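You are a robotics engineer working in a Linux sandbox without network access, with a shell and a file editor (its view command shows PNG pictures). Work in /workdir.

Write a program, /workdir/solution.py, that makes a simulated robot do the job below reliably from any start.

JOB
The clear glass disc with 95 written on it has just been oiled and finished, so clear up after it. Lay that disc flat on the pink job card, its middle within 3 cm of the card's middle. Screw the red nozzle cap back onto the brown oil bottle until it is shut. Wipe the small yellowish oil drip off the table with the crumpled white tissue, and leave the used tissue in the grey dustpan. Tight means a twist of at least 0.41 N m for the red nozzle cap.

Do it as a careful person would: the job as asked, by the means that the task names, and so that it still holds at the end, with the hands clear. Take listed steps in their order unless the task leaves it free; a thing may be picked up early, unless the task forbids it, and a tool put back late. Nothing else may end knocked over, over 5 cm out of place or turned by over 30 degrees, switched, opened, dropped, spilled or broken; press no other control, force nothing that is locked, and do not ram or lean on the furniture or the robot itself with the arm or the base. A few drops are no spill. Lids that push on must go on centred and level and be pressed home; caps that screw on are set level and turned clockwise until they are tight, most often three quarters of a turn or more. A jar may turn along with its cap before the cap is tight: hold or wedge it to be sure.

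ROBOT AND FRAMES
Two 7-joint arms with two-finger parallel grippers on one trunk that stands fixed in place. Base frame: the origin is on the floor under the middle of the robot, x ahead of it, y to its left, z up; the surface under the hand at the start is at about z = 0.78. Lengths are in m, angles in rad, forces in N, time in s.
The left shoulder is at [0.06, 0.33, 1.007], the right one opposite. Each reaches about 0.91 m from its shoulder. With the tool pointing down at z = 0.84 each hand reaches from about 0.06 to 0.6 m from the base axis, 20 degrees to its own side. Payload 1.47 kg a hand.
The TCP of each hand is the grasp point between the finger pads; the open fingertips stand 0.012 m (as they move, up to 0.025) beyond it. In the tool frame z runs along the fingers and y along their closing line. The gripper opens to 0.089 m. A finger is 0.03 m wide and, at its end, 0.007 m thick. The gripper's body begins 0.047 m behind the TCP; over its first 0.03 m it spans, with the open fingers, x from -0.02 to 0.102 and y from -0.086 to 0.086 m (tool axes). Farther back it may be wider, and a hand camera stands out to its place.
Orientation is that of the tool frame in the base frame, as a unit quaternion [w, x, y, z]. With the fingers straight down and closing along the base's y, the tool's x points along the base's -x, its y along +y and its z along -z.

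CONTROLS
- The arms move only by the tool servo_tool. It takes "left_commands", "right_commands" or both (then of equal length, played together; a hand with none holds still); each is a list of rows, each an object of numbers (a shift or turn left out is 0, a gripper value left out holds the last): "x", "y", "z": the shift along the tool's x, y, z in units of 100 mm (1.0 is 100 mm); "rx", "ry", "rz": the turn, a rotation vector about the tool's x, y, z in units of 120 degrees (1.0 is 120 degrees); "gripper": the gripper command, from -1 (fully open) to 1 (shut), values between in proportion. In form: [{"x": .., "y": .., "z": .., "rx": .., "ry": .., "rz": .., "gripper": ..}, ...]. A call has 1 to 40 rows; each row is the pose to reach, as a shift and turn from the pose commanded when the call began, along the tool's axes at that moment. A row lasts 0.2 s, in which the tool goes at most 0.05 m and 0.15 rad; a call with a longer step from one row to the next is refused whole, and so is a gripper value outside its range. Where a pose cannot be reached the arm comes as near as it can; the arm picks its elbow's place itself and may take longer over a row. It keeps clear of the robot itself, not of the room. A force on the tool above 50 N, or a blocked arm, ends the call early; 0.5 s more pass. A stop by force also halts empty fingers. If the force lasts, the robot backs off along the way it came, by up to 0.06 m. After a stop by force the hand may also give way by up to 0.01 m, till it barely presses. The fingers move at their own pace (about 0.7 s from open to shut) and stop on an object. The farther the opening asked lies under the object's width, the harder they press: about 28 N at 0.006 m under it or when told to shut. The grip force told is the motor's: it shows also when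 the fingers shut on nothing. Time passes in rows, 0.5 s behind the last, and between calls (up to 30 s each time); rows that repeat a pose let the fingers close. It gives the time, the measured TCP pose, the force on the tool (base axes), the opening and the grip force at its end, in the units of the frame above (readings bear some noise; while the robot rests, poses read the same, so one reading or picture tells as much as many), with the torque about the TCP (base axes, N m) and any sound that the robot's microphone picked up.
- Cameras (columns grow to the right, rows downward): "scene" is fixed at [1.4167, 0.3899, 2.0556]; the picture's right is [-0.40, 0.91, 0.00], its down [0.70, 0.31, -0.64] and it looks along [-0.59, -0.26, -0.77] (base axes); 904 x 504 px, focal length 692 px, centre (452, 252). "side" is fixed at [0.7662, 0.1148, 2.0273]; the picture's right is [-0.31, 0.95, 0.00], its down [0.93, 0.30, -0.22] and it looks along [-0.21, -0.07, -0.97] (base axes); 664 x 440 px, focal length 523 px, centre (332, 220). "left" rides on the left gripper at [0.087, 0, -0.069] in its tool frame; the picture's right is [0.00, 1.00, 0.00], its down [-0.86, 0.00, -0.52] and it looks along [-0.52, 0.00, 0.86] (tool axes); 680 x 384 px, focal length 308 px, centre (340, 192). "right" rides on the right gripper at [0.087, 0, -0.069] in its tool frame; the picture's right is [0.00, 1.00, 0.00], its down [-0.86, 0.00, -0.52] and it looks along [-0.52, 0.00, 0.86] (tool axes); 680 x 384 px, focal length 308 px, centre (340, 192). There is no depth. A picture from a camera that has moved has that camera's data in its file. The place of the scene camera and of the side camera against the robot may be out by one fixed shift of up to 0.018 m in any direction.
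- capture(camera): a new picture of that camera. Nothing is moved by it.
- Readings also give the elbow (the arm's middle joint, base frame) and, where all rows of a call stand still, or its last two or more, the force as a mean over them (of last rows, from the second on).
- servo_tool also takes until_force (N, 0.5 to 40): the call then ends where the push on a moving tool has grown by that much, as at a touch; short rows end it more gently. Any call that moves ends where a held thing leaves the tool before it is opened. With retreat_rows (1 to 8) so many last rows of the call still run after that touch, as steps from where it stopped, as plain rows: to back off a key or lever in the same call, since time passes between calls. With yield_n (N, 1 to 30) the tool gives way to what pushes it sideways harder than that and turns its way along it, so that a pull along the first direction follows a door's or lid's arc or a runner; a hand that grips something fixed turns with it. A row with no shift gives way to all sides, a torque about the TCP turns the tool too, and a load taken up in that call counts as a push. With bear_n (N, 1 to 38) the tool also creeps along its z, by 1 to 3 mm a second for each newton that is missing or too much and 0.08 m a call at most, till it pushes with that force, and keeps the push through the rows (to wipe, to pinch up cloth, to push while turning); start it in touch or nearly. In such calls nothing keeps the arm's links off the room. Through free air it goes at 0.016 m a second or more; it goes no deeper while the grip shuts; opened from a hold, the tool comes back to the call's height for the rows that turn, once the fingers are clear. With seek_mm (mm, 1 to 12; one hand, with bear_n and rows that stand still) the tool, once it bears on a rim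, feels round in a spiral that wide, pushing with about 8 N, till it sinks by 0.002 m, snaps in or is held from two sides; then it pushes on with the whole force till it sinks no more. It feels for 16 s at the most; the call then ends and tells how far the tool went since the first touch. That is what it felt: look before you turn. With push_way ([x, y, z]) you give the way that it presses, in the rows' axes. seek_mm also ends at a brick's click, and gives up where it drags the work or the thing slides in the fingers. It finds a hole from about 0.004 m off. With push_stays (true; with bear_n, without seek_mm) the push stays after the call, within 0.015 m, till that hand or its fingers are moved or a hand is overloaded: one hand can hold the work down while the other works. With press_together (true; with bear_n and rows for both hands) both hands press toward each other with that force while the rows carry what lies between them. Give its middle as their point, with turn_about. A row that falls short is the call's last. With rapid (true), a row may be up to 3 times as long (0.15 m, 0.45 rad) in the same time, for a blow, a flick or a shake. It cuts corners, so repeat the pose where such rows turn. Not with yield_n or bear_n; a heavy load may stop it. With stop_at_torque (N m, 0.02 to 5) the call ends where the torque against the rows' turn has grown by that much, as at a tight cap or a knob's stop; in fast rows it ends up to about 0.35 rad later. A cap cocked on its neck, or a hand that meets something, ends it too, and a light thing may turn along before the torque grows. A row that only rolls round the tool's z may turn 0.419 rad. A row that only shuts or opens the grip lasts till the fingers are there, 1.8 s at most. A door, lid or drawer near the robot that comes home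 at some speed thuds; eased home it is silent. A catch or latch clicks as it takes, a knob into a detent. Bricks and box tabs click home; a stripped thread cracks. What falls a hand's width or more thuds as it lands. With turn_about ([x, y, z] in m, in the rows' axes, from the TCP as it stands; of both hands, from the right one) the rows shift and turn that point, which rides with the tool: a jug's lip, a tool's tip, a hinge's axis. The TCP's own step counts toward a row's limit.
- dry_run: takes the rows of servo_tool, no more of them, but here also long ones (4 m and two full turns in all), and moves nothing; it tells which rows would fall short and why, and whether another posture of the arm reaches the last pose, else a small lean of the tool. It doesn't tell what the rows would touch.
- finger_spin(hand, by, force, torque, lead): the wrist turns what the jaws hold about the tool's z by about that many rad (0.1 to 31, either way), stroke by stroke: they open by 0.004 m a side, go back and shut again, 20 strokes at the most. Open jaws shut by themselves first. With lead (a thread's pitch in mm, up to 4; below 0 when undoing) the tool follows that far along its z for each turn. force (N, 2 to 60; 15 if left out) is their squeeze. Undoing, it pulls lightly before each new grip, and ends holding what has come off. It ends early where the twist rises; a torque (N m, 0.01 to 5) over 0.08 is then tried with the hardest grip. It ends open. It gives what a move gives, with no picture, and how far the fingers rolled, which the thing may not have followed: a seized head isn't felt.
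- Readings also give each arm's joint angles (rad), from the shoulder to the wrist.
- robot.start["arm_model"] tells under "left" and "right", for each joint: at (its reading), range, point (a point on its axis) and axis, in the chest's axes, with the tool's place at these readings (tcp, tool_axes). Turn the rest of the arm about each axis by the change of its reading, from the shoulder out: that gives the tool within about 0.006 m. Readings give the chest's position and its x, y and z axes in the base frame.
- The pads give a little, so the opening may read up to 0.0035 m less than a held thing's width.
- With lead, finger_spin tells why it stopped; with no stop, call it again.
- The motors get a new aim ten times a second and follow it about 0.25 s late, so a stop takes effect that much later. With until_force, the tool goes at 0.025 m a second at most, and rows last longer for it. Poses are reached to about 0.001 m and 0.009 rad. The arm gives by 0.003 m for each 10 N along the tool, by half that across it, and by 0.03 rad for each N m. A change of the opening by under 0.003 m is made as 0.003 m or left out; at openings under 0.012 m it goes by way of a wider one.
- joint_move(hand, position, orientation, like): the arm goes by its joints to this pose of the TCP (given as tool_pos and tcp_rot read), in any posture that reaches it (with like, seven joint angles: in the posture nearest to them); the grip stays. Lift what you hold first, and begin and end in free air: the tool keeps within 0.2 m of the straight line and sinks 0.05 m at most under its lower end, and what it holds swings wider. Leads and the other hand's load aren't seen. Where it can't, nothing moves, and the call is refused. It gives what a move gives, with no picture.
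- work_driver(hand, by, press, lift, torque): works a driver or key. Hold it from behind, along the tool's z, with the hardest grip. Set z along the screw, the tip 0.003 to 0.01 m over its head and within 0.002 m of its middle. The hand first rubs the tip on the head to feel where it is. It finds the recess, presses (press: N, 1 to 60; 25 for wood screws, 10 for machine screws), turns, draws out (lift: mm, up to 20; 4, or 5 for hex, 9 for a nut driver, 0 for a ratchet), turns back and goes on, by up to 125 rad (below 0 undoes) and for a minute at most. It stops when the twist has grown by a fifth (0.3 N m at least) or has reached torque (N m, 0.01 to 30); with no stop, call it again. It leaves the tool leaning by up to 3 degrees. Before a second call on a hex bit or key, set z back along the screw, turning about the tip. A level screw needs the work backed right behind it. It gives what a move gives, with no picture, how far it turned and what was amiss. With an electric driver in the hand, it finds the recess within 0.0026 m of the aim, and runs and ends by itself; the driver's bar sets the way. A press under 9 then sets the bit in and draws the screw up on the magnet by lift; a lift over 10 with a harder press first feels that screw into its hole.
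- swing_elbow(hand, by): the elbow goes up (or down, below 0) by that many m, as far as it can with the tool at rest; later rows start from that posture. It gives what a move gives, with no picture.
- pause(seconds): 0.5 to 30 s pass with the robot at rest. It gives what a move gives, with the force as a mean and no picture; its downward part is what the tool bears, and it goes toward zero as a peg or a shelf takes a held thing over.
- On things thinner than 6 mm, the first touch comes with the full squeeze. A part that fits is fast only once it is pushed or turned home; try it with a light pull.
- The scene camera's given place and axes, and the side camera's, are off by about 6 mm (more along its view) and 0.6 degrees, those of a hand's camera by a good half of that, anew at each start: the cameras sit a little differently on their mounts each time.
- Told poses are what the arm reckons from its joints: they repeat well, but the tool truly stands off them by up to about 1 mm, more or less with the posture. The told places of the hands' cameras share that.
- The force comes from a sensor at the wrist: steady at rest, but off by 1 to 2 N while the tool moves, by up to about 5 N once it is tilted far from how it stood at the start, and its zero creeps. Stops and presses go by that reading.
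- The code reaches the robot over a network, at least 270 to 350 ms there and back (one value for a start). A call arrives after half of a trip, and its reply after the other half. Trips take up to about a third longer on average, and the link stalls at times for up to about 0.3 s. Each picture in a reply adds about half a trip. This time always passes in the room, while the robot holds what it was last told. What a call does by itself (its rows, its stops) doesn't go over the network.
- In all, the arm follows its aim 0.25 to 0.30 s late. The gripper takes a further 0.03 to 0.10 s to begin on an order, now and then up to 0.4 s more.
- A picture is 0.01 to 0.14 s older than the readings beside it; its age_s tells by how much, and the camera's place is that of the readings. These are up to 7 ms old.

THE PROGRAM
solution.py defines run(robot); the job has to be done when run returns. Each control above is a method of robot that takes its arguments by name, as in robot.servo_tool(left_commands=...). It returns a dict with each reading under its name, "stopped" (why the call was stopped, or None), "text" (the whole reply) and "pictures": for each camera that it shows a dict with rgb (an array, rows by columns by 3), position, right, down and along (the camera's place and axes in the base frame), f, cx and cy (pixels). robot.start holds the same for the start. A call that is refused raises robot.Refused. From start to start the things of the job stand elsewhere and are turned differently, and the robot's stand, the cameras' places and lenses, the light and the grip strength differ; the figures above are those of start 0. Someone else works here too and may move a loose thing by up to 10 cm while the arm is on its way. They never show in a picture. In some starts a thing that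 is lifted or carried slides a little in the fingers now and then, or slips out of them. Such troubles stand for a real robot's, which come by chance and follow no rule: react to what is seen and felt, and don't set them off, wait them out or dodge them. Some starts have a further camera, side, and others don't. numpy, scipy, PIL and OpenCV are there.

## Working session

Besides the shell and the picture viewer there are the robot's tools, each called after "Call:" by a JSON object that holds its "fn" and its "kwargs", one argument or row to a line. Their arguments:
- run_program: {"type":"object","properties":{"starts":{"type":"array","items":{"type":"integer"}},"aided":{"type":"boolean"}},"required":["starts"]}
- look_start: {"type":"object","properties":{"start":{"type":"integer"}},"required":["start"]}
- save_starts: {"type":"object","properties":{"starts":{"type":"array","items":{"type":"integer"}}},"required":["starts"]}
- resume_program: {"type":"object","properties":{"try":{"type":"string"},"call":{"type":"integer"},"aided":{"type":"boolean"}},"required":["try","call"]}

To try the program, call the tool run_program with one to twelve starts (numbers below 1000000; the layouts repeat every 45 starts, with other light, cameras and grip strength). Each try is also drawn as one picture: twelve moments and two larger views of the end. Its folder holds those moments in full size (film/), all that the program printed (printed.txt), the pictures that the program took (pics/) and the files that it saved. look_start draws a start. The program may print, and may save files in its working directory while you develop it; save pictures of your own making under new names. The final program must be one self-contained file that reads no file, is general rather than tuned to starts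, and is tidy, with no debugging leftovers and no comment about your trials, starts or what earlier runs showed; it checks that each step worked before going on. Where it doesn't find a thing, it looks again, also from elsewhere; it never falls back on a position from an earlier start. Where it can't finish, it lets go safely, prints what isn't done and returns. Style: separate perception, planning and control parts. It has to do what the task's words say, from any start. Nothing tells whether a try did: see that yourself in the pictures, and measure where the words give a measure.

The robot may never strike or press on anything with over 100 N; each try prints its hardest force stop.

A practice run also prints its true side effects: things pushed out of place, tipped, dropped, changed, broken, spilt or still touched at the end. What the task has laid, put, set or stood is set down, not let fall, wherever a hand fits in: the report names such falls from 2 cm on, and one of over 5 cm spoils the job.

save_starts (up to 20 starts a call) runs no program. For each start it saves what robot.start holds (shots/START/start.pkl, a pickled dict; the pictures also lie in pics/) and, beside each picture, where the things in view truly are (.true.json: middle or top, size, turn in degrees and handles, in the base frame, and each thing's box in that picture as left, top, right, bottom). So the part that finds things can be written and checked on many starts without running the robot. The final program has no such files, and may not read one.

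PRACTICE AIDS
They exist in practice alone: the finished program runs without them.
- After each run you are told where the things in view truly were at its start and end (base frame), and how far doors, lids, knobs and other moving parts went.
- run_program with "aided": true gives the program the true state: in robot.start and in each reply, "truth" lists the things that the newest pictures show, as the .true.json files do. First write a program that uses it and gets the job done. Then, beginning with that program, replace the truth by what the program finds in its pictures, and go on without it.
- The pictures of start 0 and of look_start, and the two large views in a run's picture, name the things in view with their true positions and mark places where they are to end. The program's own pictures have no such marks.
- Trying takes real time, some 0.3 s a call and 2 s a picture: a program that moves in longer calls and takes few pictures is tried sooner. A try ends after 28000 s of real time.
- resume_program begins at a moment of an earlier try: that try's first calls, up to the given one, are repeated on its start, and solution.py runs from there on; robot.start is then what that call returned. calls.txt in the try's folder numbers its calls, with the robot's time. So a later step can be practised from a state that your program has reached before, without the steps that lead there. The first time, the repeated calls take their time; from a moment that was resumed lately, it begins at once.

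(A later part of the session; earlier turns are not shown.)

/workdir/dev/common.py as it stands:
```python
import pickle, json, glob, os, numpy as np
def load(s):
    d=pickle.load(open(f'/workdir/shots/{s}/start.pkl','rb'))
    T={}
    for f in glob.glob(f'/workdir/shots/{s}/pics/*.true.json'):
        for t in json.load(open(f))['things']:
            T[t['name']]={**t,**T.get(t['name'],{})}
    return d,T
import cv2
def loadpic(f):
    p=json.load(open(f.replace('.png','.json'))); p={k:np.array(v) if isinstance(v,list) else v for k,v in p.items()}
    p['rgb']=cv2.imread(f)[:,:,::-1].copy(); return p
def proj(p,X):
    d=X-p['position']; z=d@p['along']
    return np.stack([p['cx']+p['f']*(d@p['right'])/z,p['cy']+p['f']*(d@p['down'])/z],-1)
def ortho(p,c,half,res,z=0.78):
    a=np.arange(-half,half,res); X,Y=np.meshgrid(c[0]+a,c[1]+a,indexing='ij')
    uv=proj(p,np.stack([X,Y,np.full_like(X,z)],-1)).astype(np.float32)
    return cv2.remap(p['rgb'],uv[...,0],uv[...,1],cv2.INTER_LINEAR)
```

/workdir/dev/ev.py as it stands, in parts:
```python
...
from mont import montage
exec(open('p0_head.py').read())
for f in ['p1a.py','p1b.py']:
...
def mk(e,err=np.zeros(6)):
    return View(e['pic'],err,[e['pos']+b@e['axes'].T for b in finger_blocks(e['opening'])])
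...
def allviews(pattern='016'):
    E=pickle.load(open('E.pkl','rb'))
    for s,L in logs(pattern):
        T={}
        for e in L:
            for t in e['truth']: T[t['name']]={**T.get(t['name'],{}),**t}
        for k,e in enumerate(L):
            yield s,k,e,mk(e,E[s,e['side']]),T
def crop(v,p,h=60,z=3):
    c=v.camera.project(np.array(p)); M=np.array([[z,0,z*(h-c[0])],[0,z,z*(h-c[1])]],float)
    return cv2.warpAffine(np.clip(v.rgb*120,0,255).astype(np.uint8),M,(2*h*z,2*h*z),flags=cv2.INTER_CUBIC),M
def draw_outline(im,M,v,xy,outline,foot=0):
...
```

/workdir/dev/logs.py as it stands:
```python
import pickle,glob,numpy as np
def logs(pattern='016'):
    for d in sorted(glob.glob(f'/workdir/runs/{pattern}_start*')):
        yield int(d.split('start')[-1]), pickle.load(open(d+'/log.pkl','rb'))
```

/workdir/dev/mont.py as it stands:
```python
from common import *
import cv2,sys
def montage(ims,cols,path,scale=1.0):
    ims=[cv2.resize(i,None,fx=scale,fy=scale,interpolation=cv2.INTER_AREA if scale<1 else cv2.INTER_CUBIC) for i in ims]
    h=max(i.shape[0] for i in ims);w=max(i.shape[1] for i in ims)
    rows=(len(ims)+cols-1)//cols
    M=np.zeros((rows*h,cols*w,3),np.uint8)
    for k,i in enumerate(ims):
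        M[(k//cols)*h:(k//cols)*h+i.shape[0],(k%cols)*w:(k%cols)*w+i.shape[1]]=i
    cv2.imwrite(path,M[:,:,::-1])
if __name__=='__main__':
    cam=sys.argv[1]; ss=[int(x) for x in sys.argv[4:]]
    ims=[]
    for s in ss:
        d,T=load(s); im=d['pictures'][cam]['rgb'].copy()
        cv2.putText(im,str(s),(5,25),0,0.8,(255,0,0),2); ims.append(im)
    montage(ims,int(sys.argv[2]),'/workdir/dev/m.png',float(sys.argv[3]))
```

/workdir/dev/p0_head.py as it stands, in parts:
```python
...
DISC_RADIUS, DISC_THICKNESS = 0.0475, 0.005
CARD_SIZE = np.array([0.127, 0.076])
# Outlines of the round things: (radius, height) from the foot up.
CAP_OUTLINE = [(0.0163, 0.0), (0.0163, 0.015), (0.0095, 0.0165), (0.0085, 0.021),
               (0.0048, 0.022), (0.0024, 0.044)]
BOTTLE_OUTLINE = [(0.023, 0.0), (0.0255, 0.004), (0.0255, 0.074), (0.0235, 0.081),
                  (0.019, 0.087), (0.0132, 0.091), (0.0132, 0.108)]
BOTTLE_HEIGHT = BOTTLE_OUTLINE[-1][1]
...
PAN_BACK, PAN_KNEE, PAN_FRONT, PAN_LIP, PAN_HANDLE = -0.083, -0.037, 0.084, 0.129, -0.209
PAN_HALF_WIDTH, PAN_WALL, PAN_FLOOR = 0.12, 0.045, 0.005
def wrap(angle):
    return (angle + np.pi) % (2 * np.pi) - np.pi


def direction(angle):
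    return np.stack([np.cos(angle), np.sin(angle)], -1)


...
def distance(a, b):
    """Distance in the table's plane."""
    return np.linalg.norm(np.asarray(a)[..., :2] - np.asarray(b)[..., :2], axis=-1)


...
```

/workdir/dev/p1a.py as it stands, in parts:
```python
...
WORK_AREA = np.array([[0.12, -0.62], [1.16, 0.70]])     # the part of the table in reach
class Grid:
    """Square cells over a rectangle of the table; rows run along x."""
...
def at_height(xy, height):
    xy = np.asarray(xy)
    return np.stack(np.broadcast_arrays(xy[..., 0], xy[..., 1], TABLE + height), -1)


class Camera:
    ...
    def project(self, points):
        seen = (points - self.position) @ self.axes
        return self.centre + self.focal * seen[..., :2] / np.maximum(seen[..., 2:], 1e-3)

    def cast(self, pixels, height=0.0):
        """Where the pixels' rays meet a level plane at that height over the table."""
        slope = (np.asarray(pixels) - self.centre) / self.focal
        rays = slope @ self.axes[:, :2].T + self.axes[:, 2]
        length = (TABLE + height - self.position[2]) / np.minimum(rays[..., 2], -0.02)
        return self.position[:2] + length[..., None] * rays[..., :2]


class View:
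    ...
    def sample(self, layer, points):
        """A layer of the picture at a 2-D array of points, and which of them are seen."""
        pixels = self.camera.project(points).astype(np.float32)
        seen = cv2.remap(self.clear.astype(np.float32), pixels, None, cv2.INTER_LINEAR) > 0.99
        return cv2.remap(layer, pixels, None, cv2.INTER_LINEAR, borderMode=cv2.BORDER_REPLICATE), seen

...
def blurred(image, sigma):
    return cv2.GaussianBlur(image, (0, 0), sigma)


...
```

View /workdir/dev/m.png

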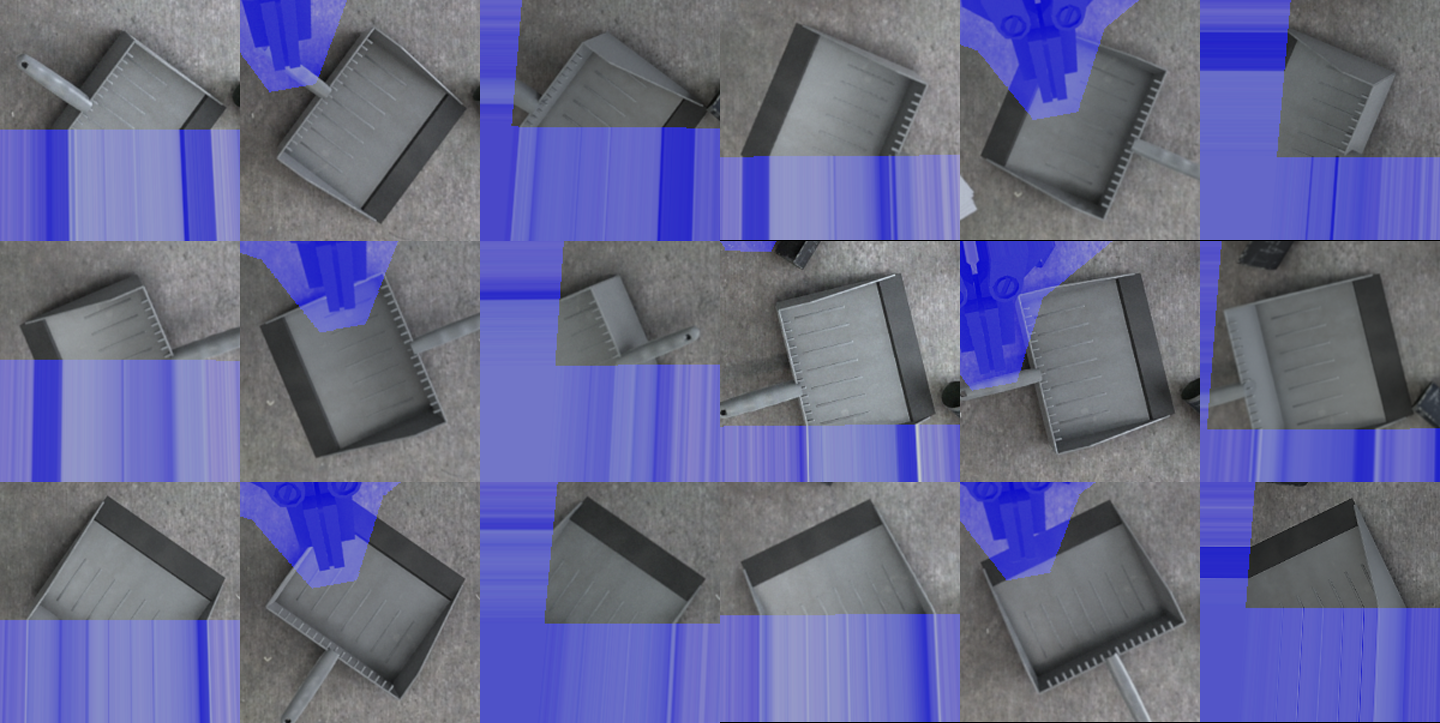

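```bash
cd /workdir/dev && cat > p1b.py <<'EOF'


class Sighting:
    """Where a thing was seen, (x, y) or (x, y, yaw), and how well it matched (0 to 1)."""

    def __init__(self, place, quality):
        self.place, self.quality = np.asarray(place, float), quality


def ramp(values, zero, one):
    return np.clip((values - zero) / (one - zero), 0.0, 1.0)


def blobs(mask, smallest, gap=3):
    """The indices of each connected part of a mask, small gaps closed."""
    closed = cv2.morphologyEx(mask.astype(np.uint8), cv2.MORPH_CLOSE, np.ones((gap, gap)))
    count, labels, stats, _ = cv2.connectedComponentsWithStats(closed)
    return [np.argwhere(labels == i) for i in range(1, count) if stats[i, cv2.CC_STAT_AREA] >= smallest]


def in_work_area(xy):
    return ((xy > WORK_AREA[0]) & (xy < WORK_AREA[1])).all(-1)


def fit_shape(likeness, gap, start, softness):
    """Fits a shape, given by the points' signed distance from it, to their likeness (0 to 1)."""
    def cover(place, soft):
        return 0.5 - 0.5 * np.tanh(gap(place) / soft)

    place = np.array(start, float)
    for soft in (3 * softness, softness):
        place = least_squares(lambda p: cover(p, soft) - likeness, place, max_nfev=20,
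                              x_scale=[0.01, 0.01, 0.1][:len(place)], ftol=1e-4).x
    inside = cover(place, softness)
    near = gap(place) < 0.008
    overlap = np.minimum(inside, likeness)[near].sum() / (np.maximum(inside, likeness)[near].sum() + 1)
    return Sighting(place, overlap)


def rectangle_gap(xy, place, size):
    offset, along = xy - place[:2], direction(place[2])
    local = np.stack([offset @ along, offset @ [-along[1], along[0]]], -1)
    return (np.abs(local) - np.divide(size, 2)).max(-1)


def sight_card(view):
    red, green, blue = np.moveaxis(view.rgb, 2, 0)
    pink = ramp(red / green, 1.12, 1.32) * ramp(blue / green, 1.02, 1.10) * ramp(red, 0.7, 0.9)
    for blob in blobs((pink > 0.5) & view.clear, 300, gap=7):
        spots = view.camera.cast(blob[:, ::-1], 0.002)
        middle, sides, angle = cv2.minAreaRect(spots.astype(np.float32))
        if not (0.05 < max(sides) < 0.15 and in_work_area(np.array(middle))):
            continue
        grid = Grid.around(middle, 0.13, 0.002)
        likeness, seen = view.sample(pink, at_height(grid.xy, 0.002))
        likeness = cv2.morphologyEx(likeness, cv2.MORPH_CLOSE, np.ones((7, 7)))
        fits = [fit_shape(likeness[seen], lambda p: rectangle_gap(grid.xy[seen], p, CARD_SIZE),
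                          [*middle, np.radians(angle + turn)], 0.0015) for turn in (0, 90)]
        fit = max(fits, key=lambda each: each.quality)
        shown = seen[rectangle_gap(grid.xy, fit.place, CARD_SIZE) < 0.004].mean()
        if fit.quality > 0.8 and shown > 0.65:
            yield Sighting(fit.place, fit.quality * shown)


def sight_disc(view):
    """The glass shows by its bright rim; its width tells it from the other discs."""
    grey = blurred(view.grey, 0.7)
    ridge = np.clip(grey / blurred(grey, 3.0) - 1, -0.08, 0.08) / 0.08
    grid = Grid(WORK_AREA, 0.0015)
    ridges, seen = view.sample(ridge, at_height(grid.xy, DISC_THICKNESS))
    seen &= distance(grid.xy, view.camera.position) < 0.42
    offsets = Grid.around([0, 0], 36.5 * grid.cell, grid.cell).xy + grid.cell / 2
    ring = (np.abs(np.linalg.norm(offsets, axis=2) - RIM_RADIUS) < 0.0009).astype(np.float32)
    scores = cv2.filter2D(ridges * seen, -1, ring / ring.sum(), borderType=cv2.BORDER_CONSTANT)
    spokes, radii = direction(np.linspace(0, 2 * np.pi, 90, endpoint=False)), np.arange(0.042, 0.053, 0.0002)
    for _ in range(3):
        middle = grid.place(np.unravel_index(scores.argmax(), scores.shape))
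        scores[distance(grid.xy, middle) < 0.03] = 0
        profiles, seen = view.sample(grey, at_height(middle + spokes[:, None] * radii[:, None], DISC_THICKNESS))
        seen = seen.all(1)
        if seen.mean() < 0.45:
            continue
        rim = (middle + spokes * radii[profiles.argmax(1), None])[seen]
        fit = least_squares(lambda xy: distance(rim, xy) - RIM_RADIUS, middle, loss="cauchy", f_scale=0.0005)
        on_rim = np.abs(fit.fun) < 0.0012
        if on_rim.mean() > 0.65:
            yield Sighting(fit.x, on_rim.mean() * seen.mean())


def fit_upright(view, likeness, outline, start, foot=0.0):
    """Fits the outline of a round thing that stands with its foot at that height."""
    radii, heights = np.transpose(outline)
    levels = np.union1d(heights, np.arange(0, heights[-1], 0.004))
    radii, levels = np.interp(levels, heights, radii), levels + foot
    rim = start[:2] + (radii[:, None, None] + 0.014) * direction(np.arange(0, 6.2, 0.4))
    pixels = view.camera.project(at_height(rim, levels[:, None])).reshape(-1, 2)
    window = np.zeros(view.clear.shape, np.uint8)
    cv2.fillConvexPoly(window, cv2.convexHull(np.clip(pixels, -3000, 3000).astype(np.int32)), 1)
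    chosen = np.argwhere(window & view.clear)
    if len(chosen) < 100:
        return Sighting(start, 0.0)
    chosen = chosen[::len(chosen) // 5000 + 1]
    crossings = view.camera.cast(chosen[None, :, ::-1], levels[:, None])
    fit = fit_shape(likeness[tuple(chosen.T)],
                    lambda xy: (distance(crossings, xy) - radii[:, None]).min(0), start[:2], 0.0007)
    rim = fit.place + radii[:, None, None] * direction(np.arange(0, 6.2, 0.4))
    fit.shown = view.sample(likeness, at_height(rim, levels[:, None]))[1].mean()
    return fit


def cap_colour(view):
    red, green, blue = np.moveaxis(view.rgb, 2, 0)
    return (red > 1.7 * green) & (green < 1.22 * blue) & (green < 0.62) & view.clear


def bottle_colour(view):
    red, green, blue = np.moveaxis(view.rgb, 2, 0)
    return (red > 1.15 * green) & (green > 1.12 * blue) & (blue < 0.5) & view.clear


def sight_upright(view, colour, outline, foot=0.0):
    """Both cap and bottle are far darker than the table in green and blue."""
    likeness = np.maximum(ramp(view.rgb[..., 1:].mean(2), 0.78, 0.48), colour).astype(np.float32)
    radius, height = np.max(outline, axis=0)
    for blob in blobs(colour, 60, gap=7):
        middle = view.camera.cast(blob.mean(0)[::-1], foot + 0.45 * height)
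        scale = np.linalg.norm(at_height(middle, foot + 0.45 * height) - view.camera.position) / view.camera.focal
        if in_work_area(middle) and 0.2 < len(blob) * scale ** 2 / (np.pi * radius ** 2) < 5:
            fit = fit_upright(view, likeness, outline, middle, foot)
            if fit.quality > 0.72 and fit.shown > 0.55:
                yield Sighting(fit.place, fit.quality * fit.shown)


def sight_cap(view, foot=0.0):
    return sight_upright(view, cap_colour(view), CAP_OUTLINE, foot)


def sight_bottle(view):
    return sight_upright(view, bottle_colour(view), BOTTLE_OUTLINE)


def sight_tissue(view, height=0.018):
    """A compact white wad, creased all over, that ends sharply on plain ground."""
    grid = Grid(WORK_AREA, 0.0015)
    white, seen = view.sample(view.rgb.min(2), at_height(grid.xy, height))
    seen &= distance(grid.xy, view.camera.position) < 0.45
    creases = np.abs(blurred(white, 1.0) - blurred(white, 2.5))
    for blob in blobs((white > 1.35) & seen, 250, gap=5):
        wad = np.zeros(white.shape, np.uint8)
        cv2.fillConvexPoly(wad, cv2.convexHull(blob[:, ::-1].astype(np.int32)), 1)
        middle, sides, _ = cv2.minAreaRect(grid.place(blob).astype(np.float32))
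        border = cv2.dilate(wad, np.ones((11, 11))) > cv2.dilate(wad, np.ones((5, 5)))
        if not (0.03 < min(sides) and max(sides) < 0.09 and seen[border].mean() > 0.9):
            continue
        inner = cv2.erode(wad, np.ones((7, 7))) > 0
        if DEBUG: print('   wad', np.round(middle,3), np.round(sides,3), 'fill %.2f crease %.3f border %.2f %.2f in %.2f' % (len(blob)/wad.sum(), np.median(creases[inner]), np.median(white[border]), np.percentile(white[border],15), np.median(white[inner])))
        if len(blob) > 0.55 * wad.sum() and np.median(creases[inner]) > 0.04 and np.median(white[border]) < 1.12:
            yield Sighting(grid.place(np.argwhere(wad).mean(0)), ramp(np.median(creases[inner]), 0, 0.15))


def oil_map(view, grid):
    """How much yellower each cell is than the table around it, and where that can be told."""
    rgb, seen = view.sample(view.rgb, at_height(grid.xy, 0.0))
    red, green, blue = np.moveaxis(blurred(rgb, 0.002 / grid.cell), 2, 0)
    plain = seen & (red < 1.2 * green) & (red > 0.85 * green) & (green > 0.5) & (green < 1.35)
    plain = cv2.erode(plain.astype(np.uint8), np.ones((5, 5))).astype(np.float32)
    yellow = np.log(green / blue)
    ground = plain * (yellow < 0.06)
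    around = blurred(yellow * ground, 0.03 / grid.cell) / (blurred(ground, 0.03 / grid.cell) + 1e-3)
    return (yellow - around) * plain, plain > 0


def sight_drip(view):
    grid = Grid(WORK_AREA, 0.002)
    oil, plain = oil_map(view, grid)
    plain &= distance(grid.xy, view.camera.position) < 0.42
    for blob in blobs((oil > 0.06) & plain, 50):
        middle, sides, _ = cv2.minAreaRect(grid.place(blob).astype(np.float32))
        around = distance(grid.xy, middle) < max(sides) / 2 + 0.006
        if DEBUG: print('   oil', np.round(middle,3), np.round(sides,3), 'plain %.2f oil %.3f' % (plain[around].mean(), oil[tuple(blob.T)].mean()))
        if max(sides) < 0.08 and plain[around].mean() > 0.9:
            yield Sighting(middle, ramp(oil[tuple(blob.T)].mean(), 0.0, 0.3) * ramp(len(blob), 0, 200))


def merged(views, layers, grid, height):
    """The mean, over the views that see each cell, of a layer of each; and where any does."""
    samples = [view.sample(layer, at_height(grid.xy, height)) for view, layer in zip(views, layers)]
    weights = [seen * (distance(grid.xy, view.camera.position) < 0.5) for view, (_, seen) in zip(views, samples)]
    total = sum(value * weight for (value, _), weight in zip(samples, weights))
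    return (total / np.maximum(sum(weights), 1)).astype(np.float32), sum(weights) > 0


def sight_pan(views):
    """The dustpan shows by its long dark lip with a smooth floor on one side of it."""
    grid = Grid(WORK_AREA, 0.004)
    darks = [ramp(view.grey, 0.72, 0.52) for view in views]
    dark, seen = merged(views, darks, grid, 0.003)
    seen &= grid.xy[..., 0] > 0.25
    lip = (PAN_LIP - PAN_FRONT, 2 * PAN_HALF_WIDTH)
    offsets = Grid.around([0, 0], 38.5 * grid.cell, grid.cell).xy + grid.cell / 2
    best = (0.0, None)
    for yaw in np.radians(np.arange(0, 180, 5)):
        gap = rectangle_gap(offsets, np.array([0, 0, yaw]), lip)
        kernel = (gap < 0) / (gap < 0).sum() - 1.5 * ((gap > 0) & (gap < 0.02)) / ((gap > 0) & (gap < 0.02)).sum()
        scores = cv2.filter2D(dark * seen, -1, kernel, borderType=cv2.BORDER_CONSTANT)
        if scores.max() > best[0]:
            best = (scores.max(), [*grid.place(np.unravel_index(scores.argmax(), scores.shape)), yaw])
    if DEBUG: print('   pan', best)
    if best[0] < 0.35:
        return
    near = seen & (distance(grid.xy, best[1]) < 0.16)
    fit = fit_shape(dark[near], lambda p: rectangle_gap(grid.xy[near], p, lip), best[1], 0.002)
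    grain, _ = merged(views, [np.abs(blurred(view.grey, 0.8) / blurred(view.grey, 2.0) - 1) for view in views], grid, 0.003)
    sides = []
    for yaw in (fit.place[2], fit.place[2] + np.pi):
        place = np.array([*(fit.place[:2] - (PAN_LIP + PAN_FRONT) / 2 * direction(yaw)), yaw])
        floor = seen & (rectangle_gap(grid.xy, place, (0.14, 0.2)) < 0)
        sides.append((np.median(grain[floor]) if floor.sum() > 200 else np.median(grain[seen]), place))
    (smooth, place), (rough, _) = sorted(sides, key=lambda side: side[0])
    if DEBUG: print('   pan', fit.quality, smooth, rough)
    if fit.quality > 0.6 and smooth < 0.8 * rough:
        yield Sighting(place, fit.quality)
RIM_RADIUS=0.047
DEBUG=0
EOF
cat > ev1.py <<'EOF'
exec(open('ev.py').read())
F={'job card':sight_card,'seamed glass disc':sight_disc,'red nozzle cap':sight_cap,'oil bottle':sight_bottle,'crumpled tissue':sight_tissue}
V=list(allviews())
for n in sys.argv[1:]:
    name=[k for k in F if n in k][0]; f=F[name]; print(name); last=None; t0=time.time()
    for s,k,e,v,T in V:
        if s!=last: print('\n',s,end=' '); last=s
        c=np.array(T[name]['centre']); px=v.camera.project(c).astype(int)
        vis=0<=px[0]<680 and 0<=px[1]<384 and v.clear[px[1],px[0]]
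        r=list(f(v))
        if r or vis: print(f"[{k}{'*' if e['tag'].startswith(name) else ''}",' '.join('%.1f,%.1f q%.2f'%(*((x.place[:2]-c[:2])*1000),x.quality) for x in r) or 'MISS',end='] ')
    print('\n time',(time.time()-t0)/len(V))
EOF
python3 ev1.py card disc cap bottle tissue
```

```text
job card

 1 [7 -0.9,0.7 q0.97] [8 -1.1,1.0 q0.97] [10 -1.4,1.0 q0.96] [11* -1.2,1.1 q0.97] [12 -0.8,0.1 q0.97] [14 -1.5,0.9 q0.87] [15 -2.2,0.6 q0.80] 
 16 [6 MISS] [7 1.8,-1.7 q0.93] [8 2.2,-1.8 q0.65] [11* 1.4,-0.9 q0.97] [12 2.4,-1.2 q0.98] [13 2.0,-1.6 q0.98] [14 2.0,-1.5 q0.92] 
 26 [6 MISS] [7 MISS] [11* 1.2,-0.6 q0.97] [12 1.2,-1.1 q0.83] 
 32 [7 0.3,-3.2 q0.97] [8 0.8,-3.0 q0.96] [10 0.3,-3.2 q0.88] [11* 0.9,-2.2 q0.96] [12 1.8,-2.1 q0.96] [13 2.3,-2.5 q0.95] 
 35 [6 0.8,-2.7 q0.95] [7 MISS] [10 MISS] [11* 1.1,-2.8 q0.98] [13 0.8,-3.6 q0.83] [14 MISS] 
 8 [1 MISS] [6 -0.7,1.0 q0.69] [7 -1.1,0.8 q0.89] [8 -1.3,0.9 q0.98] [10 -1.2,0.7 q0.87] [11* -1.1,0.7 q0.97] [12 -1.5,1.1 q0.70] [13 MISS] [14 -1.8,0.9 q0.96] 
 time 0.1045850041092083
seamed glass disc

 1 [0 MISS] [6 -1.2,1.4 q0.79] [8 -0.4,1.6 q0.94] [10* -0.5,1.7 q0.96] [12 0.4,1.4 q0.87] [13 -0.0,1.2 q0.48] [14 -0.8,2.3 q0.51] [15 MISS] 
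 16 [0 MISS] [1 MISS] [3 MISS] [5 1.1,0.8 q0.41] [6 1.8,0.1 q0.98] [7 1.6,-0.0 q0.96] [9 2.5,0.2 q0.46] [10* 2.1,-0.2 q0.96] [12 2.9,0.6 q0.66] [13 2.3,0.3 q0.57] 
 26 [1 -0.0,0.4 q0.70] [2 0.7,0.9 q0.48] [7 1.7,0.3 q0.58] [10* 1.9,-0.5 q1.00] [11 MISS] [12 MISS] [14 2.5,-0.1 q1.00] 
 32 [0 0.8,-0.4 q0.52] [1 MISS] [5 MISS] [6 1.2,-1.6 q0.61] [7 1.2,-2.0 q0.97] [8 2.0,-2.0 q0.67] [10* 1.8,-2.1 q0.91] [11 2.1,-0.8 q0.59] [12 2.4,-0.2 q0.58] 
 35 [7 0.9,-1.7 q0.94] [8 1.5,-1.7 q0.92] [10* 0.6,-2.0 q0.96] [12 1.9,-1.9 q0.42] [13 1.1,-2.1 q0.74] [14 1.3,-1.8 q0.47] 
 8 [0 -0.4,-1.7 q0.42] [1 MISS] [5 MISS] [6 -1.3,1.5 q0.72] [7 -1.3,1.4 q0.97] [8 -1.0,1.2 q0.52] [10* -0.8,0.5 q0.97] [11 -0.5,1.3 q0.58] [12 -0.9,1.7 q0.52] 
 time 0.21443144224023306
red nozzle cap

 1 [0 -4.6,-6.7 q0.79] [6 -1.5,0.5 q0.80] [8 MISS] [10 -3.4,-2.4 q0.63] [12* -0.6,0.1 q0.75] [13* -0.4,0.4 q0.77] [14 -1.9,-5.4 q0.79] [15 MISS] 
 16 [6 1.3,-1.7 q0.81] [8 1.1,-2.5 q0.76] [9 1.8,-2.2 q0.77] [10 0.4,-6.3 q0.73] [12* 1.7,-1.7 q0.77] [13 1.6,-1.9 q0.80] [14 1.8,-4.3 q0.81] 
 26 [0 -1.7,-4.2 q0.73] [6 0.5,-1.4 q0.80] [8 MISS] [10 -0.5,-4.5 q0.54] [12* 1.4,-1.5 q0.75] [13* 2.3,-1.1 q0.77] [14 -0.1,-6.9 q0.75] [15 MISS] 
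 32 [0 -1.0,-3.8 q0.79] [6 0.1,-2.8 q0.78] [8 MISS] [10 -1.2,-8.4 q0.79] [12* 1.6,-2.5 q0.75] [13 1.6,-2.2 q0.79] [14 1.9,-5.9 q0.76] 
 35 [0 -1.3,-2.3 q0.50] [6 -0.1,-2.8 q0.81] [8 MISS] [11 -0.3,-3.4 q0.64] [12* 0.9,-2.9 q0.76] [14 -2.2,-4.6 q0.78] 
 8 [6 -1.1,0.4 q0.83] [8 -1.3,0.1 q0.76] [9 -0.8,0.6 q0.76] [10 -3.4,-6.0 q0.52] [12* -0.8,-0.4 q0.77] [13* -0.5,0.1 q0.78] [14 -1.1,0.6 q0.81] [15 -1.0,0.3 q0.79] 
 time 0.10036090625229702
oil bottle

 1 [0 -2.3,-2.1 q0.92] [1 -2.1,-2.4 q0.93] [6 -1.5,1.7 q0.90] [7 -1.4,1.6 q0.90] [10 -0.2,1.8 q0.83] [12 MISS] [14* -0.0,0.5 q0.90] [15* -1.1,0.0 q0.94] 
 16 [6 0.8,-1.0 q0.93] [8 0.8,-1.1 q0.93] [10 0.7,-0.8 q0.58] [12 1.7,0.5 q0.92] [13* 2.1,-0.9 q0.91] [14* 1.3,-1.8 q0.94] 
 26 [0 -0.3,-0.9 q0.90] [1 -0.4,-0.9 q0.92] [6 0.7,-0.1 q0.89] [7 0.8,-0.0 q0.90] [10 1.2,-1.1 q0.95] [12 MISS] [14* 2.0,-1.2 q0.92] [15* 1.0,-1.3 q0.94] 
 32 [0 1.2,-0.2 q0.64] [6 0.3,-1.9 q0.91] [8 0.3,-2.1 q0.91] [9 0.6,-2.1 q0.53] [13* 1.9,-1.6 q0.91] [14* 0.8,-2.8 q0.95] 
 35 [6 -0.0,-2.1 q0.89] [8 1.2,-2.8 q0.89] [10 -0.6,-3.1 q0.96] [11 1.0,-2.1 q0.95] [12 2.2,-2.0 q0.92] [13* 1.4,-2.5 q0.90] [14* 0.1,-2.9 q0.95] 
 8 [0 MISS] [6 -1.1,0.4 q0.90] [8 -1.7,0.5 q0.72] [9 -1.4,0.7 q0.91] [14* -0.6,0.4 q0.91] [15* -1.6,0.2 q0.94] 
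 time 0.15372930034514395
crumpled tissue

 1 [0 -10.3,4.9 q0.56] [2 -7.1,2.3 q0.70] [5* -3.5,-1.4 q0.84] [6 MISS] 
 16 [0 -7.7,5.6 q0.59] [2 -5.6,2.4 q0.59] [5* -0.7,1.0 q0.62] 
 26 [0 -9.8,6.1 q0.51] [2 -5.8,3.0 q0.55] [5* -1.5,-0.8 q0.73] [6 MISS] 
 32 [0 -7.6,5.6 q0.60] [2 -4.4,2.4 q0.74] [5* 1.0,-1.0 q0.82] 
 35 [0 -7.3,5.6 q0.34] [2 -5.2,2.5 q0.47] [5* -0.6,-0.2 q0.63] 
 8 [0 -8.8,4.5 q0.59] [2 -6.3,2.1 q0.59] [3 MISS] [5* -0.9,-0.8 q0.73] 
 time 0.0895318728621288
```

```bash
cd /workdir/dev && python3 - <<'EOF'
exec(open('ev.py').read())
ims=[]
for s,k,e,v,T in allviews():
    if (s,k) in [(1,0),(1,8),(1,14),(1,15),(16,10),(32,10),(8,10),(26,14)]:
        c=np.array(T['red nozzle cap']['centre'])
        im,M=crop(v,c,28,4); im0=im.copy(); draw_outline(im,M,v,c+{1:[-.001,.001,0],16:[.002,-.001,0],32:[.001,-.002,0],8:[-.001,.001,0],26:[.001,-.001,0]}[s],CAP_OUTLINE); 
        r,g,b=np.moveaxis(v.rgb,2,0)
        l=cv2.warpAffine(np.dstack([ramp((r-g)/(r+g),0,0.4),ramp((g+b)/2,0.8,0.2),0*r])*255,M,im.shape[:2],flags=cv2.INTER_LINEAR).astype(np.uint8)
        ims.append(np.vstack([im,l]))
montage(ims,8,'m.png',0.85)
EOF
```

```text
(no output)
```

View /workdir/dev/m.png

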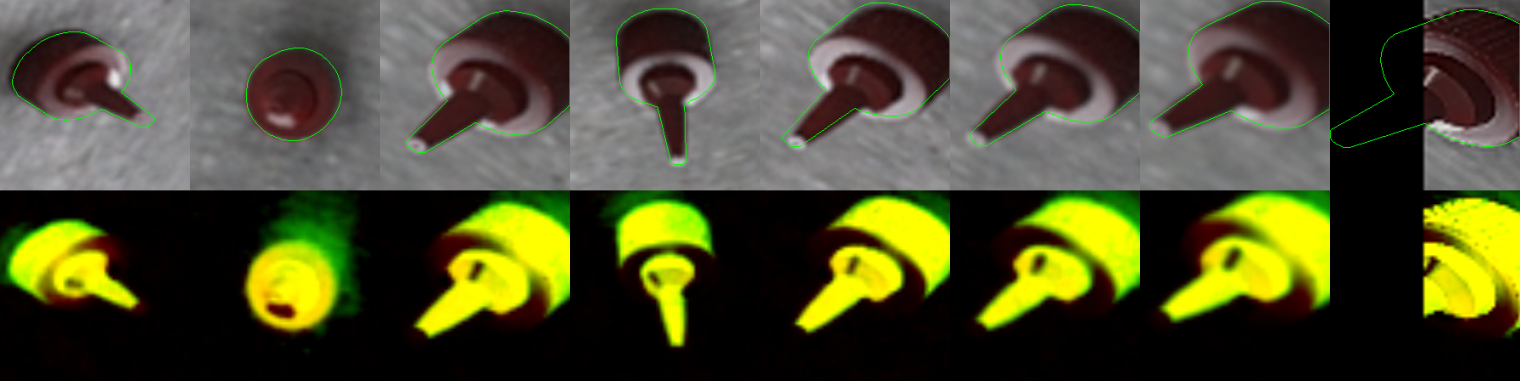

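```bash
cd /workdir/dev && python3 - <<'EOF'
s=open('p1b.py').read()
s=s.replace('''def sight_upright(view, colour, outline, foot=0.0):
    """Both cap and bottle are far darker than the table in green and blue."""
    likeness = np.maximum(ramp(view.rgb[..., 1:].mean(2), 0.78, 0.48), colour).astype(np.float32)
''','''def cap_likeness(view):
    red, green, blue = np.moveaxis(view.rgb, 2, 0)
    return ramp(red / green, 1.1, 1.6) * ramp(green / blue, 1.4, 1.25) * ramp(green, 0.95, 0.75)


def sight_upright(view, colour, likeness, outline, foot=0.0):
''')
s=s.replace("sight_upright(view, cap_colour(view), CAP_OUTLINE, foot)","sight_upright(view, cap_colour(view), cap_likeness(view), CAP_OUTLINE, foot)")
s=s.replace("sight_upright(view, bottle_colour(view), BOTTLE_OUTLINE)","sight_upright(view, bottle_colour(view), ramp(view.rgb[..., 2], 0.76, 0.46), BOTTLE_OUTLINE)")
open('p1b.py','w').write(s)
s=open('p0_head.py').read()
s=s.replace('''[(0.0163, 0.0), (0.0163, 0.015), (0.0095, 0.0165), (0.0085, 0.021),
               (0.0048, 0.022), (0.0024, 0.044)]''','''[(0.0165, 0.0), (0.0165, 0.016), (0.0095, 0.017), (0.0095, 0.019),
               (0.0048, 0.023), (0.0024, 0.044)]''').replace("(0.0132, 0.091), (0.0132, 0.108)","(0.0128, 0.091), (0.0128, 0.108)")
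open('p0_head.py','w').write(s)
EOF
python3 ev1.py cap
python3 - <<'EOF'
exec(open('ev.py').read())
DEBUG=1
V=list(allviews())
for s in (1,16,26,32,35,8):
    W=[x for x in V if x[0]==s]; T=W[0][4]
    print(s,'drip~',np.array(T['crumpled tissue']['centre'][:2])+[-.156,.152],'pan',T['dustpan']['top'],T['dustpan']['yaw'])
    DEBUG=0
    print('  drip',[(k,np.round(x.place,3).tolist(),round(float(x.quality),2)) for _,k,e,v,_ in W for x in sight_drip(v)])
    DEBUG=1
    t=time.time()
    for x in sight_pan([v for _,k,e,v,_ in W if e['tag'] in('start','survey')]): print('  pan',np.round(x.place[:2],3),np.degrees(wrap(x.place[2])),time.time()-t)
EOF
```

```text
red nozzle cap

 1 [0 -2.3,-2.0 q0.73] [6 -0.1,1.9 q0.83] [8 -0.5,1.7 q0.87] [10 -0.3,1.6 q0.73] [12* -1.1,1.5 q0.89] [13* -0.9,1.4 q0.91] [14 -1.0,1.8 q0.73] [15 MISS] 
 16 [6 2.1,-0.7 q0.82] [8 1.8,-1.0 q0.86] [9 1.8,-0.9 q0.87] [10 MISS] [12* 1.4,-0.5 q0.89] [13 1.3,-1.0 q0.88] [14 1.5,-0.8 q0.86] 
 26 [0 MISS] [6 2.0,0.2 q0.79] [8 1.6,0.2 q0.86] [10 MISS] [12* 1.1,-0.2 q0.89] [13* 1.7,-0.2 q0.91] [14 MISS] [15 MISS] 
 32 [0 1.2,0.7 q0.77] [6 1.7,-1.5 q0.82] [8 1.4,-1.8 q0.87] [10 MISS] [12* 1.2,-1.2 q0.89] [13 0.9,-1.1 q0.88] [14 1.0,-1.9 q0.86] 
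 35 [0 MISS] [6 1.1,-1.7 q0.82] [8 0.9,-1.7 q0.87] [11 1.3,-2.3 q0.67] [12* 0.6,-1.6 q0.89] [14 0.3,-1.5 q0.85] 
 8 [6 -1.0,0.6 q0.90] [8 -0.8,0.8 q0.88] [9 -1.0,0.5 q0.77] [10 MISS] [12* -1.0,0.6 q0.91] [13* -0.7,0.7 q0.91] [14 -1.2,1.0 q0.92] [15 -1.0,0.9 q0.90] 
 time 0.08600731306178595
1 drip~ [ 0.328 -0.148] pan [0.87, -0.09, 0.786] 53.0
  drip [(0, [0.33, -0.151], 0.45), (1, [0.33, -0.151], 0.44), (2, [0.33, -0.151], 0.46), (6, [0.329, -0.148], 0.49), (7, [0.329, -0.149], 0.49)]
   pan (np.float32(0.54806715), [np.float64(0.936), np.float64(-0.0040000000000000036), np.float64(0.9599310885968813)])
   pan 0.6740071991484571 0.005735032 0.015511621
  pan [ 0.868 -0.086] 53.2146456038472 0.5275657176971436
16 drip~ [ 0.328 -0.098] pan [0.827, -0.171, 0.785] -113.0
  drip [(1, [0.329, -0.1], 0.45), (2, [0.33, -0.1], 0.46), (7, [0.334, -0.101], 0.51), (10, [0.332, -0.1], 0.51)]
   pan (np.float32(0.7947946), [np.float64(0.784), np.float64(-0.27199999999999996), np.float64(1.1344640137963142)])
   pan 0.8838582815948761 0.0049044443 0.011102557
  pan [ 0.826 -0.174] -112.9114607656351 0.484022855758667
26 drip~ [ 0.328 -0.148] pan [0.88, -0.176, 0.785] -67.0
  drip [(0, [0.329, -0.15], 0.46), (1, [0.329, -0.15], 0.44), (2, [0.329, -0.15], 0.45), (6, [0.332, -0.151], 0.48)]
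   pan (np.float32(0.7726765), [np.float64(0.928), np.float64(-0.27599999999999997), np.float64(2.007128639793479)])
   pan 0.8673780310961727 0.0046963682 0.011162914
  pan [ 0.883 -0.179] -66.83197811237658 0.5565059185028076
32 drip~ [ 0.328 -0.148] pan [0.777, -0.069, 0.786] 104.0
  drip [(0, [0.333, -0.15], 0.46), (1, [0.331, -0.151], 0.45), (2, [0.331, -0.15], 0.46), (7, [0.333, -0.154], 0.49)]
   pan (np.float32(0.4795725), [np.float64(0.752), np.float64(0.03600000000000003), np.float64(1.8325957145940461)])
   pan 0.6709961389829586 0.0060008904 0.016713047
  pan [ 0.78  -0.066] 104.47963057364935 0.5961387157440186
35 drip~ [ 0.328 -0.148] pan [0.856, -0.171, 0.785] 145.0
  drip [(1, [0.329, -0.15], 0.45), (2, [0.329, -0.15], 0.46), (7, [0.331, -0.152], 0.5)]
   pan (np.float32(0.73097616), [np.float64(0.768), np.float64(-0.10399999999999998), np.float64(2.530727415391778)])
   pan 0.8395328085713903 0.004766391 0.016782125
  pan [ 0.854 -0.168] 144.97660182733443 0.596182107925415
8 drip~ [ 0.378 -0.148] pan [0.867, -0.115, 0.785] -154.0
  drip [(0, [0.382, -0.151], 0.45), (1, [0.382, -0.151], 0.45), (2, [0.379, -0.152], 0.45), (7, [0.379, -0.15], 0.49)]
   pan (np.float32(0.79843915), [np.float64(0.768), np.float64(-0.16399999999999998), np.float64(0.4363323129985824)])
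   pan 0.8819014768380616 0.0046834294 0.016688101
  pan [ 0.863 -0.117] -154.19723929970334 0.5966792106628418
```

```bash
cd /workdir/dev && python3 - <<'EOF'
s=open('p1b.py').read()
s=s.replace('''    return ramp(red / green, 1.1, 1.6) * ramp(green / blue, 1.4, 1.25) * ramp(green, 0.95, 0.75)
''','''    likeness = ramp(red / green, 1.1, 1.6) * ramp(green / blue, 1.4, 1.25) * ramp(green, 0.95, 0.75)
    glare = (green > 0.7) & (red > 1.05 * green) & (red < 1.3 * green)
    return np.where(glare, np.nan, likeness)
''').replace("np.argwhere(window & view.clear)","np.argwhere(window & view.clear & np.isfinite(likeness))")
s=s.replace("ramp(view.grey, 0.72, 0.52)","ramp(view.grey, 0.78, 0.58)").replace("best[0] < 0.35","best[0] < 0.3")
open('p1b.py','w').write(s)
EOF
python3 ev1.py cap
cat > ev2.py <<'EOF'
exec(open('ev.py').read())
from common import load
F={'job card':sight_card,'seamed glass disc':sight_disc,'red nozzle cap':sight_cap,'oil bottle':sight_bottle,'crumpled tissue':sight_tissue,'drip':sight_drip}
N={k:[0,0] for k in F}
for s in range(60):
    d,T=load(s); T['drip']={'centre':np.array(T['crumpled tissue']['centre'])+[-.155,.15,-.016]}
    for side in('left','right'):
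        ax=Rotation.from_quat(np.roll(d[side+'_tcp_rot'],-1)).as_matrix()
        v=mk(dict(pic=d['pictures'][side],pos=np.array(d[side+'_tool_pos']),axes=ax,opening=d[side+'_grip_width']))
        for n,f in F.items():
            c=np.array(T[n]['centre']); r=list(f(v)); px=v.camera.project(c).astype(int)
            vis=60<=px[0]<620 and 45<=px[1]<220
            ok=[x for x in r if distance(x.place,c)<0.025]
            for x in r:
                if x not in ok: print('FP',s,side,n,np.round(x.place,3),round(float(x.quality),2),c)
            if vis:
                N[n][0]+=1; N[n][1]+=bool(ok)
                if not ok: print('miss',s,side,n,px)
print(N)
EOF
python3 ev2.py
```

```text
red nozzle cap

 1 [0 -1.4,-0.5 q0.85] [6 0.6,2.4 q0.91] [8 0.0,2.5 q0.92] [10 -0.3,2.5 q0.77] [12* -1.5,1.7 q0.93] [13* -1.2,1.4 q0.94] [14 -0.9,2.0 q0.86] [15 0.1,2.9 q0.75] 
 16 [6 3.1,0.2 q0.90] [8 2.3,0.1 q0.92] [9 1.4,-0.0 q0.93] [10 0.9,0.1 q0.81] [12* 1.1,-0.3 q0.92] [13 0.7,-0.6 q0.94] [14 1.4,-0.2 q0.92] 
 26 [0 1.5,1.4 q0.79] [6 2.8,1.3 q0.89] [8 2.3,1.0 q0.92] [10 MISS] [12* 0.7,0.0 q0.93] [13* 1.3,-0.0 q0.94] [14 1.8,0.9 q0.79] [15 2.9,1.2 q0.72] 
 32 [0 1.5,1.1 q0.86] [6 2.9,-1.1 q0.88] [8 2.2,-0.9 q0.92] [10 1.5,-1.3 q0.84] [12* 0.7,-1.0 q0.92] [13 0.2,-0.8 q0.93] [14 0.6,-1.2 q0.92] 
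 35 [0 MISS] [6 2.6,-1.2 q0.89] [8 1.6,-0.8 q0.93] [11 1.4,-2.4 q0.67] [12* 0.2,-1.3 q0.92] [14 0.7,-1.0 q0.91] 
 8 [6 -0.3,1.1 q0.96] [8 -0.0,1.3 q0.93] [9 -1.4,1.5 q0.82] [10 MISS] [12* -1.4,0.8 q0.94] [13* -0.9,0.8 q0.94] [14 -1.6,1.2 q0.96] [15 -1.2,1.3 q0.94] 
 time 0.0728436900723365
miss 0 left seamed glass disc [226 127]
miss 0 right seamed glass disc [491 129]
miss 1 right seamed glass disc [616 100]
FP 3 right crumpled tissue [ 0.593 -0.461] 0.27 [ 0.484 -0.3    0.796]
miss 10 left job card [425  67]
miss 12 left job card [524 111]
miss 14 right red nozzle cap [594 214]
miss 18 left job card [592  84]
miss 21 right seamed glass disc [476  91]
miss 22 left seamed glass disc [496 110]
miss 23 right seamed glass disc [446 108]
miss 26 left job card [562  77]
FP 29 right crumpled tissue [ 0.59  -0.455] 0.27 [ 0.484 -0.3    0.796]
miss 34 right seamed glass disc [594  56]
miss 37 left job card [415  93]
miss 38 left job card [528  79]
miss 38 right seamed glass disc [410  91]
miss 43 right seamed glass disc [508  87]
miss 45 right seamed glass disc [468 117]
miss 48 left job card [543 102]
miss 50 right seamed glass disc [521  56]
miss 51 left seamed glass disc [203  74]
miss 53 right crumpled tissue [188 215]
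FP 57 right crumpled tissue [ 0.585 -0.465] 0.28 [ 0.484 -0.3    0.796]
miss 58 left job card [477 101]
miss 58 right seamed glass disc [376 131]
miss 59 left seamed glass disc [106  66]
{'job card': [23, 15], 'seamed glass disc': [43, 29], 'red nozzle cap': [71, 70], 'oil bottle': [39, 39], 'crumpled tissue': [60, 59], 'drip': [37, 37]}
```

```bash
cd /workdir/dev && cat >> ev.py <<'EOF'
def startview(s,side):
    from common import load
    d,T=load(s)
    ax=Rotation.from_quat(np.roll(d[side+'_tcp_rot'],-1)).as_matrix()
    return mk(dict(pic=d['pictures'][side],pos=np.array(d[side+'_tool_pos']),axes=ax,opening=d[side+'_grip_width'])),T
EOF
python3 - <<'EOF'
exec(open('ev.py').read())
ims=[]
for s,side,n in [(0,'left',0),(0,'right',0),(21,'right',0),(22,'left',0),(23,'right',0),(38,'right',0),(45,'right',0),(51,'left',0),(58,'right',0),(10,'left',1),(12,'left',1),(37,'left',1),(48,'left',1),(3,'right',2)]:
    v,T=startview(s,side)
    c=[T['seamed glass disc']['centre'],T['job card']['centre'],[0.593,-0.461,0.8]][n]
    ims.append(crop(v,c,55,2)[0])
    if n==1:
        p=v.camera.project(np.array(c)).astype(int); print(np.median(v.rgb[p[1]-15:p[1]+15,p[0]-15:p[0]+15].reshape(-1,3),0))
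montage(ims,7,'m.png',1)
EOF
```

```text
[1.323077  1.0769231 1.25     ]
[1.4855491 1.2134147 1.3875   ]
[1.3163265 1.0885416 1.2680413]
[1.4133333 1.1760564 1.3428571]
```

View /workdir/dev/m.png

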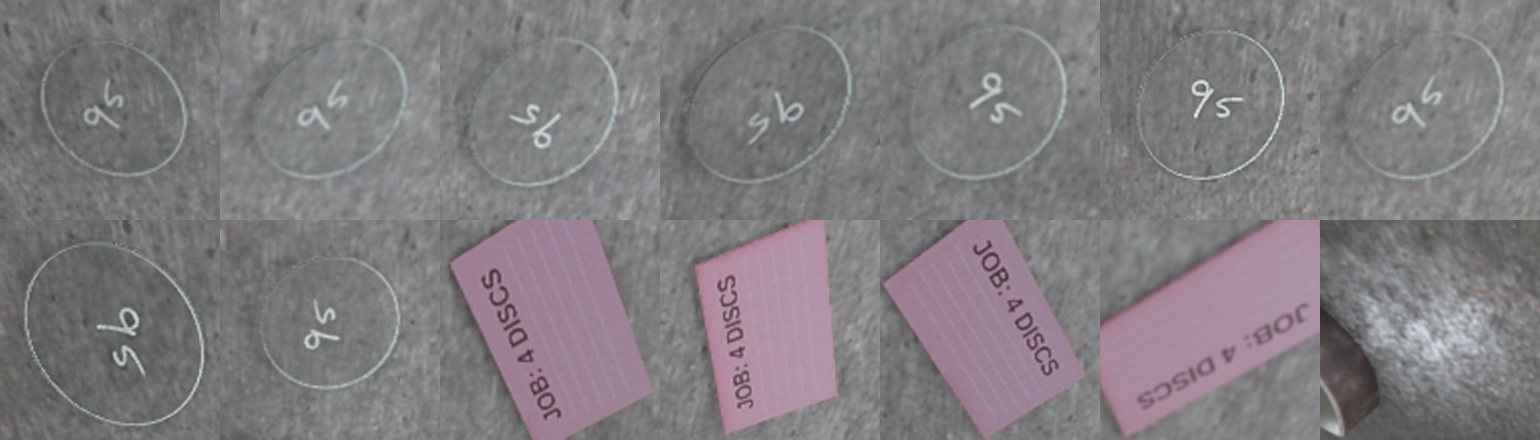

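```bash
cd /workdir/dev && python3 - <<'EOF'
s=open('p1b.py').read()
s=s.replace("pink = ramp(red / green, 1.12, 1.32) * ramp(blue / green, 1.02, 1.10) * ramp(red, 0.7, 0.9)","pink = ramp((red + blue) / green, 2.12, 2.28) * ramp(blue / green, 1.02, 1.08) * ramp(red, 0.65, 0.85)")
s=s.replace('''    grey = blurred(view.grey, 0.7)
    ridge = np.clip(grey / blurred(grey, 3.0) - 1, -0.08, 0.08) / 0.08
''','''    red, green, _ = np.moveaxis(blurred(view.rgb, 0.7), 2, 0)
    glint = np.log(green ** 2.5 / red ** 1.5)
    glint -= blurred(glint, 3.0)
    ridge = np.clip(glint / 0.08, -1, 1)
''').replace("profiles, seen = view.sample(grey,","profiles, seen = view.sample(glint,")
s=s.replace('''        if on_rim.mean() > 0.65:
''','''        if DEBUG: DL.append((fit.x,on_rim.mean(),seen.mean()))
        if on_rim.mean() > 0.6:
''')
s=s.replace('''    return np.where(glare, np.nan, likeness)''','''    glare = cv2.morphologyEx(glare.astype(np.uint8), cv2.MORPH_OPEN, np.ones((3, 3)))
    return np.where(glare, np.nan, likeness)''')
s=s.replace('''        if DEBUG: print('   wad', np.round(middle,3), np.round(sides,3), 'fill %.2f crease %.3f border %.2f %.2f in %.2f' % (len(blob)/wad.sum(), np.median(creases[inner]), np.median(white[border]), np.percentile(white[border],15), np.median(white[inner])))''','''        if DEBUG: WL.append((np.array(middle),min(sides),max(sides),len(blob)/wad.sum(), np.median(creases[inner]), np.median(white[border]), np.percentile(white[border],85), np.median(white[inner])))''')
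open('p1b.py','w').write(s)
EOF
python3 - <<'EOF'
exec(open('ev.py').read())
DEBUG=1; np.set_printoptions(precision=3,suppress=True,linewidth=200)
VV=[startview(s,side) for s in range(60) for side in('left','right')]+[(v,T) for s,k,e,v,T in allviews()]
D=[];W=[]
for v,T in VV:
    DL=[];WL=[]
    list(sight_disc(v)); list(sight_tissue(v))
    D+=[(distance(x[0],T['seamed glass disc']['centre'])<0.02,*x[1:],*x[0]) for x in DL]
    W+=[(distance(x[0],T['crumpled tissue']['centre'])<0.025,*x[1:],*x[0]) for x in WL]
D=np.array(D,float);W=np.array(W,float)
print('disc true',np.sort(D[D[:,0]==1,1])[:20],(D[:,0]==1).sum()); f=D[D[:,0]==0]; print(f[np.argsort(-f[:,1])[:6]])
print(np.percentile(W[W[:,0]==1],[0,5,50,95,100],axis=0)); print(np.percentile(W[W[:,0]==0],[0,5,50,95,100],axis=0),(W[:,0]==0).sum())
EOF
```

```text
disc true [0.556 0.578 0.6   0.6   0.622 0.622 0.633 0.644 0.646 0.654 0.667 0.678 0.689 0.692 0.7   0.702 0.714 0.714 0.716 0.716] 126
[[ 0.     0.509  0.589  0.401 -0.054]
 [ 0.     0.5    1.     0.458  0.105]
 [ 0.     0.489  1.     0.136 -0.321]
 [ 0.     0.478  1.     0.118  0.347]
 [ 0.     0.467  1.     0.407  0.023]
 [ 0.     0.467  1.     0.584 -0.188]]
[[ 1.     0.042  0.055  0.593  0.046  0.634  0.689  1.28   0.469 -0.392]
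 [ 1.     0.044  0.055  0.608  0.065  0.671  0.735  1.305  0.472 -0.348]
 [ 1.     0.055  0.059  0.713  0.089  0.72   0.79   1.391  0.481 -0.296]
 [ 1.     0.056  0.063  0.834  0.11   0.924  1.002  1.655  0.532 -0.241]
 [ 1.     0.057  0.065  0.85   0.126  0.939  1.015  1.686  0.536 -0.236]]
[[ 0.     0.031  0.045  0.377  0.004  0.375  0.991  1.268  0.139 -0.598]
 [ 0.     0.036  0.05   0.527  0.005  0.402  1.011  1.3    0.139 -0.592]
 [ 0.     0.05   0.076  0.693  0.033  1.069  1.196  1.379  0.584 -0.459]
 [ 0.     0.079  0.089  0.848  0.04   1.177  1.267  1.522  0.617  0.349]
 [ 0.     0.081  0.09   0.943  0.043  1.226  1.296  1.603  0.645  0.368]] 44
```

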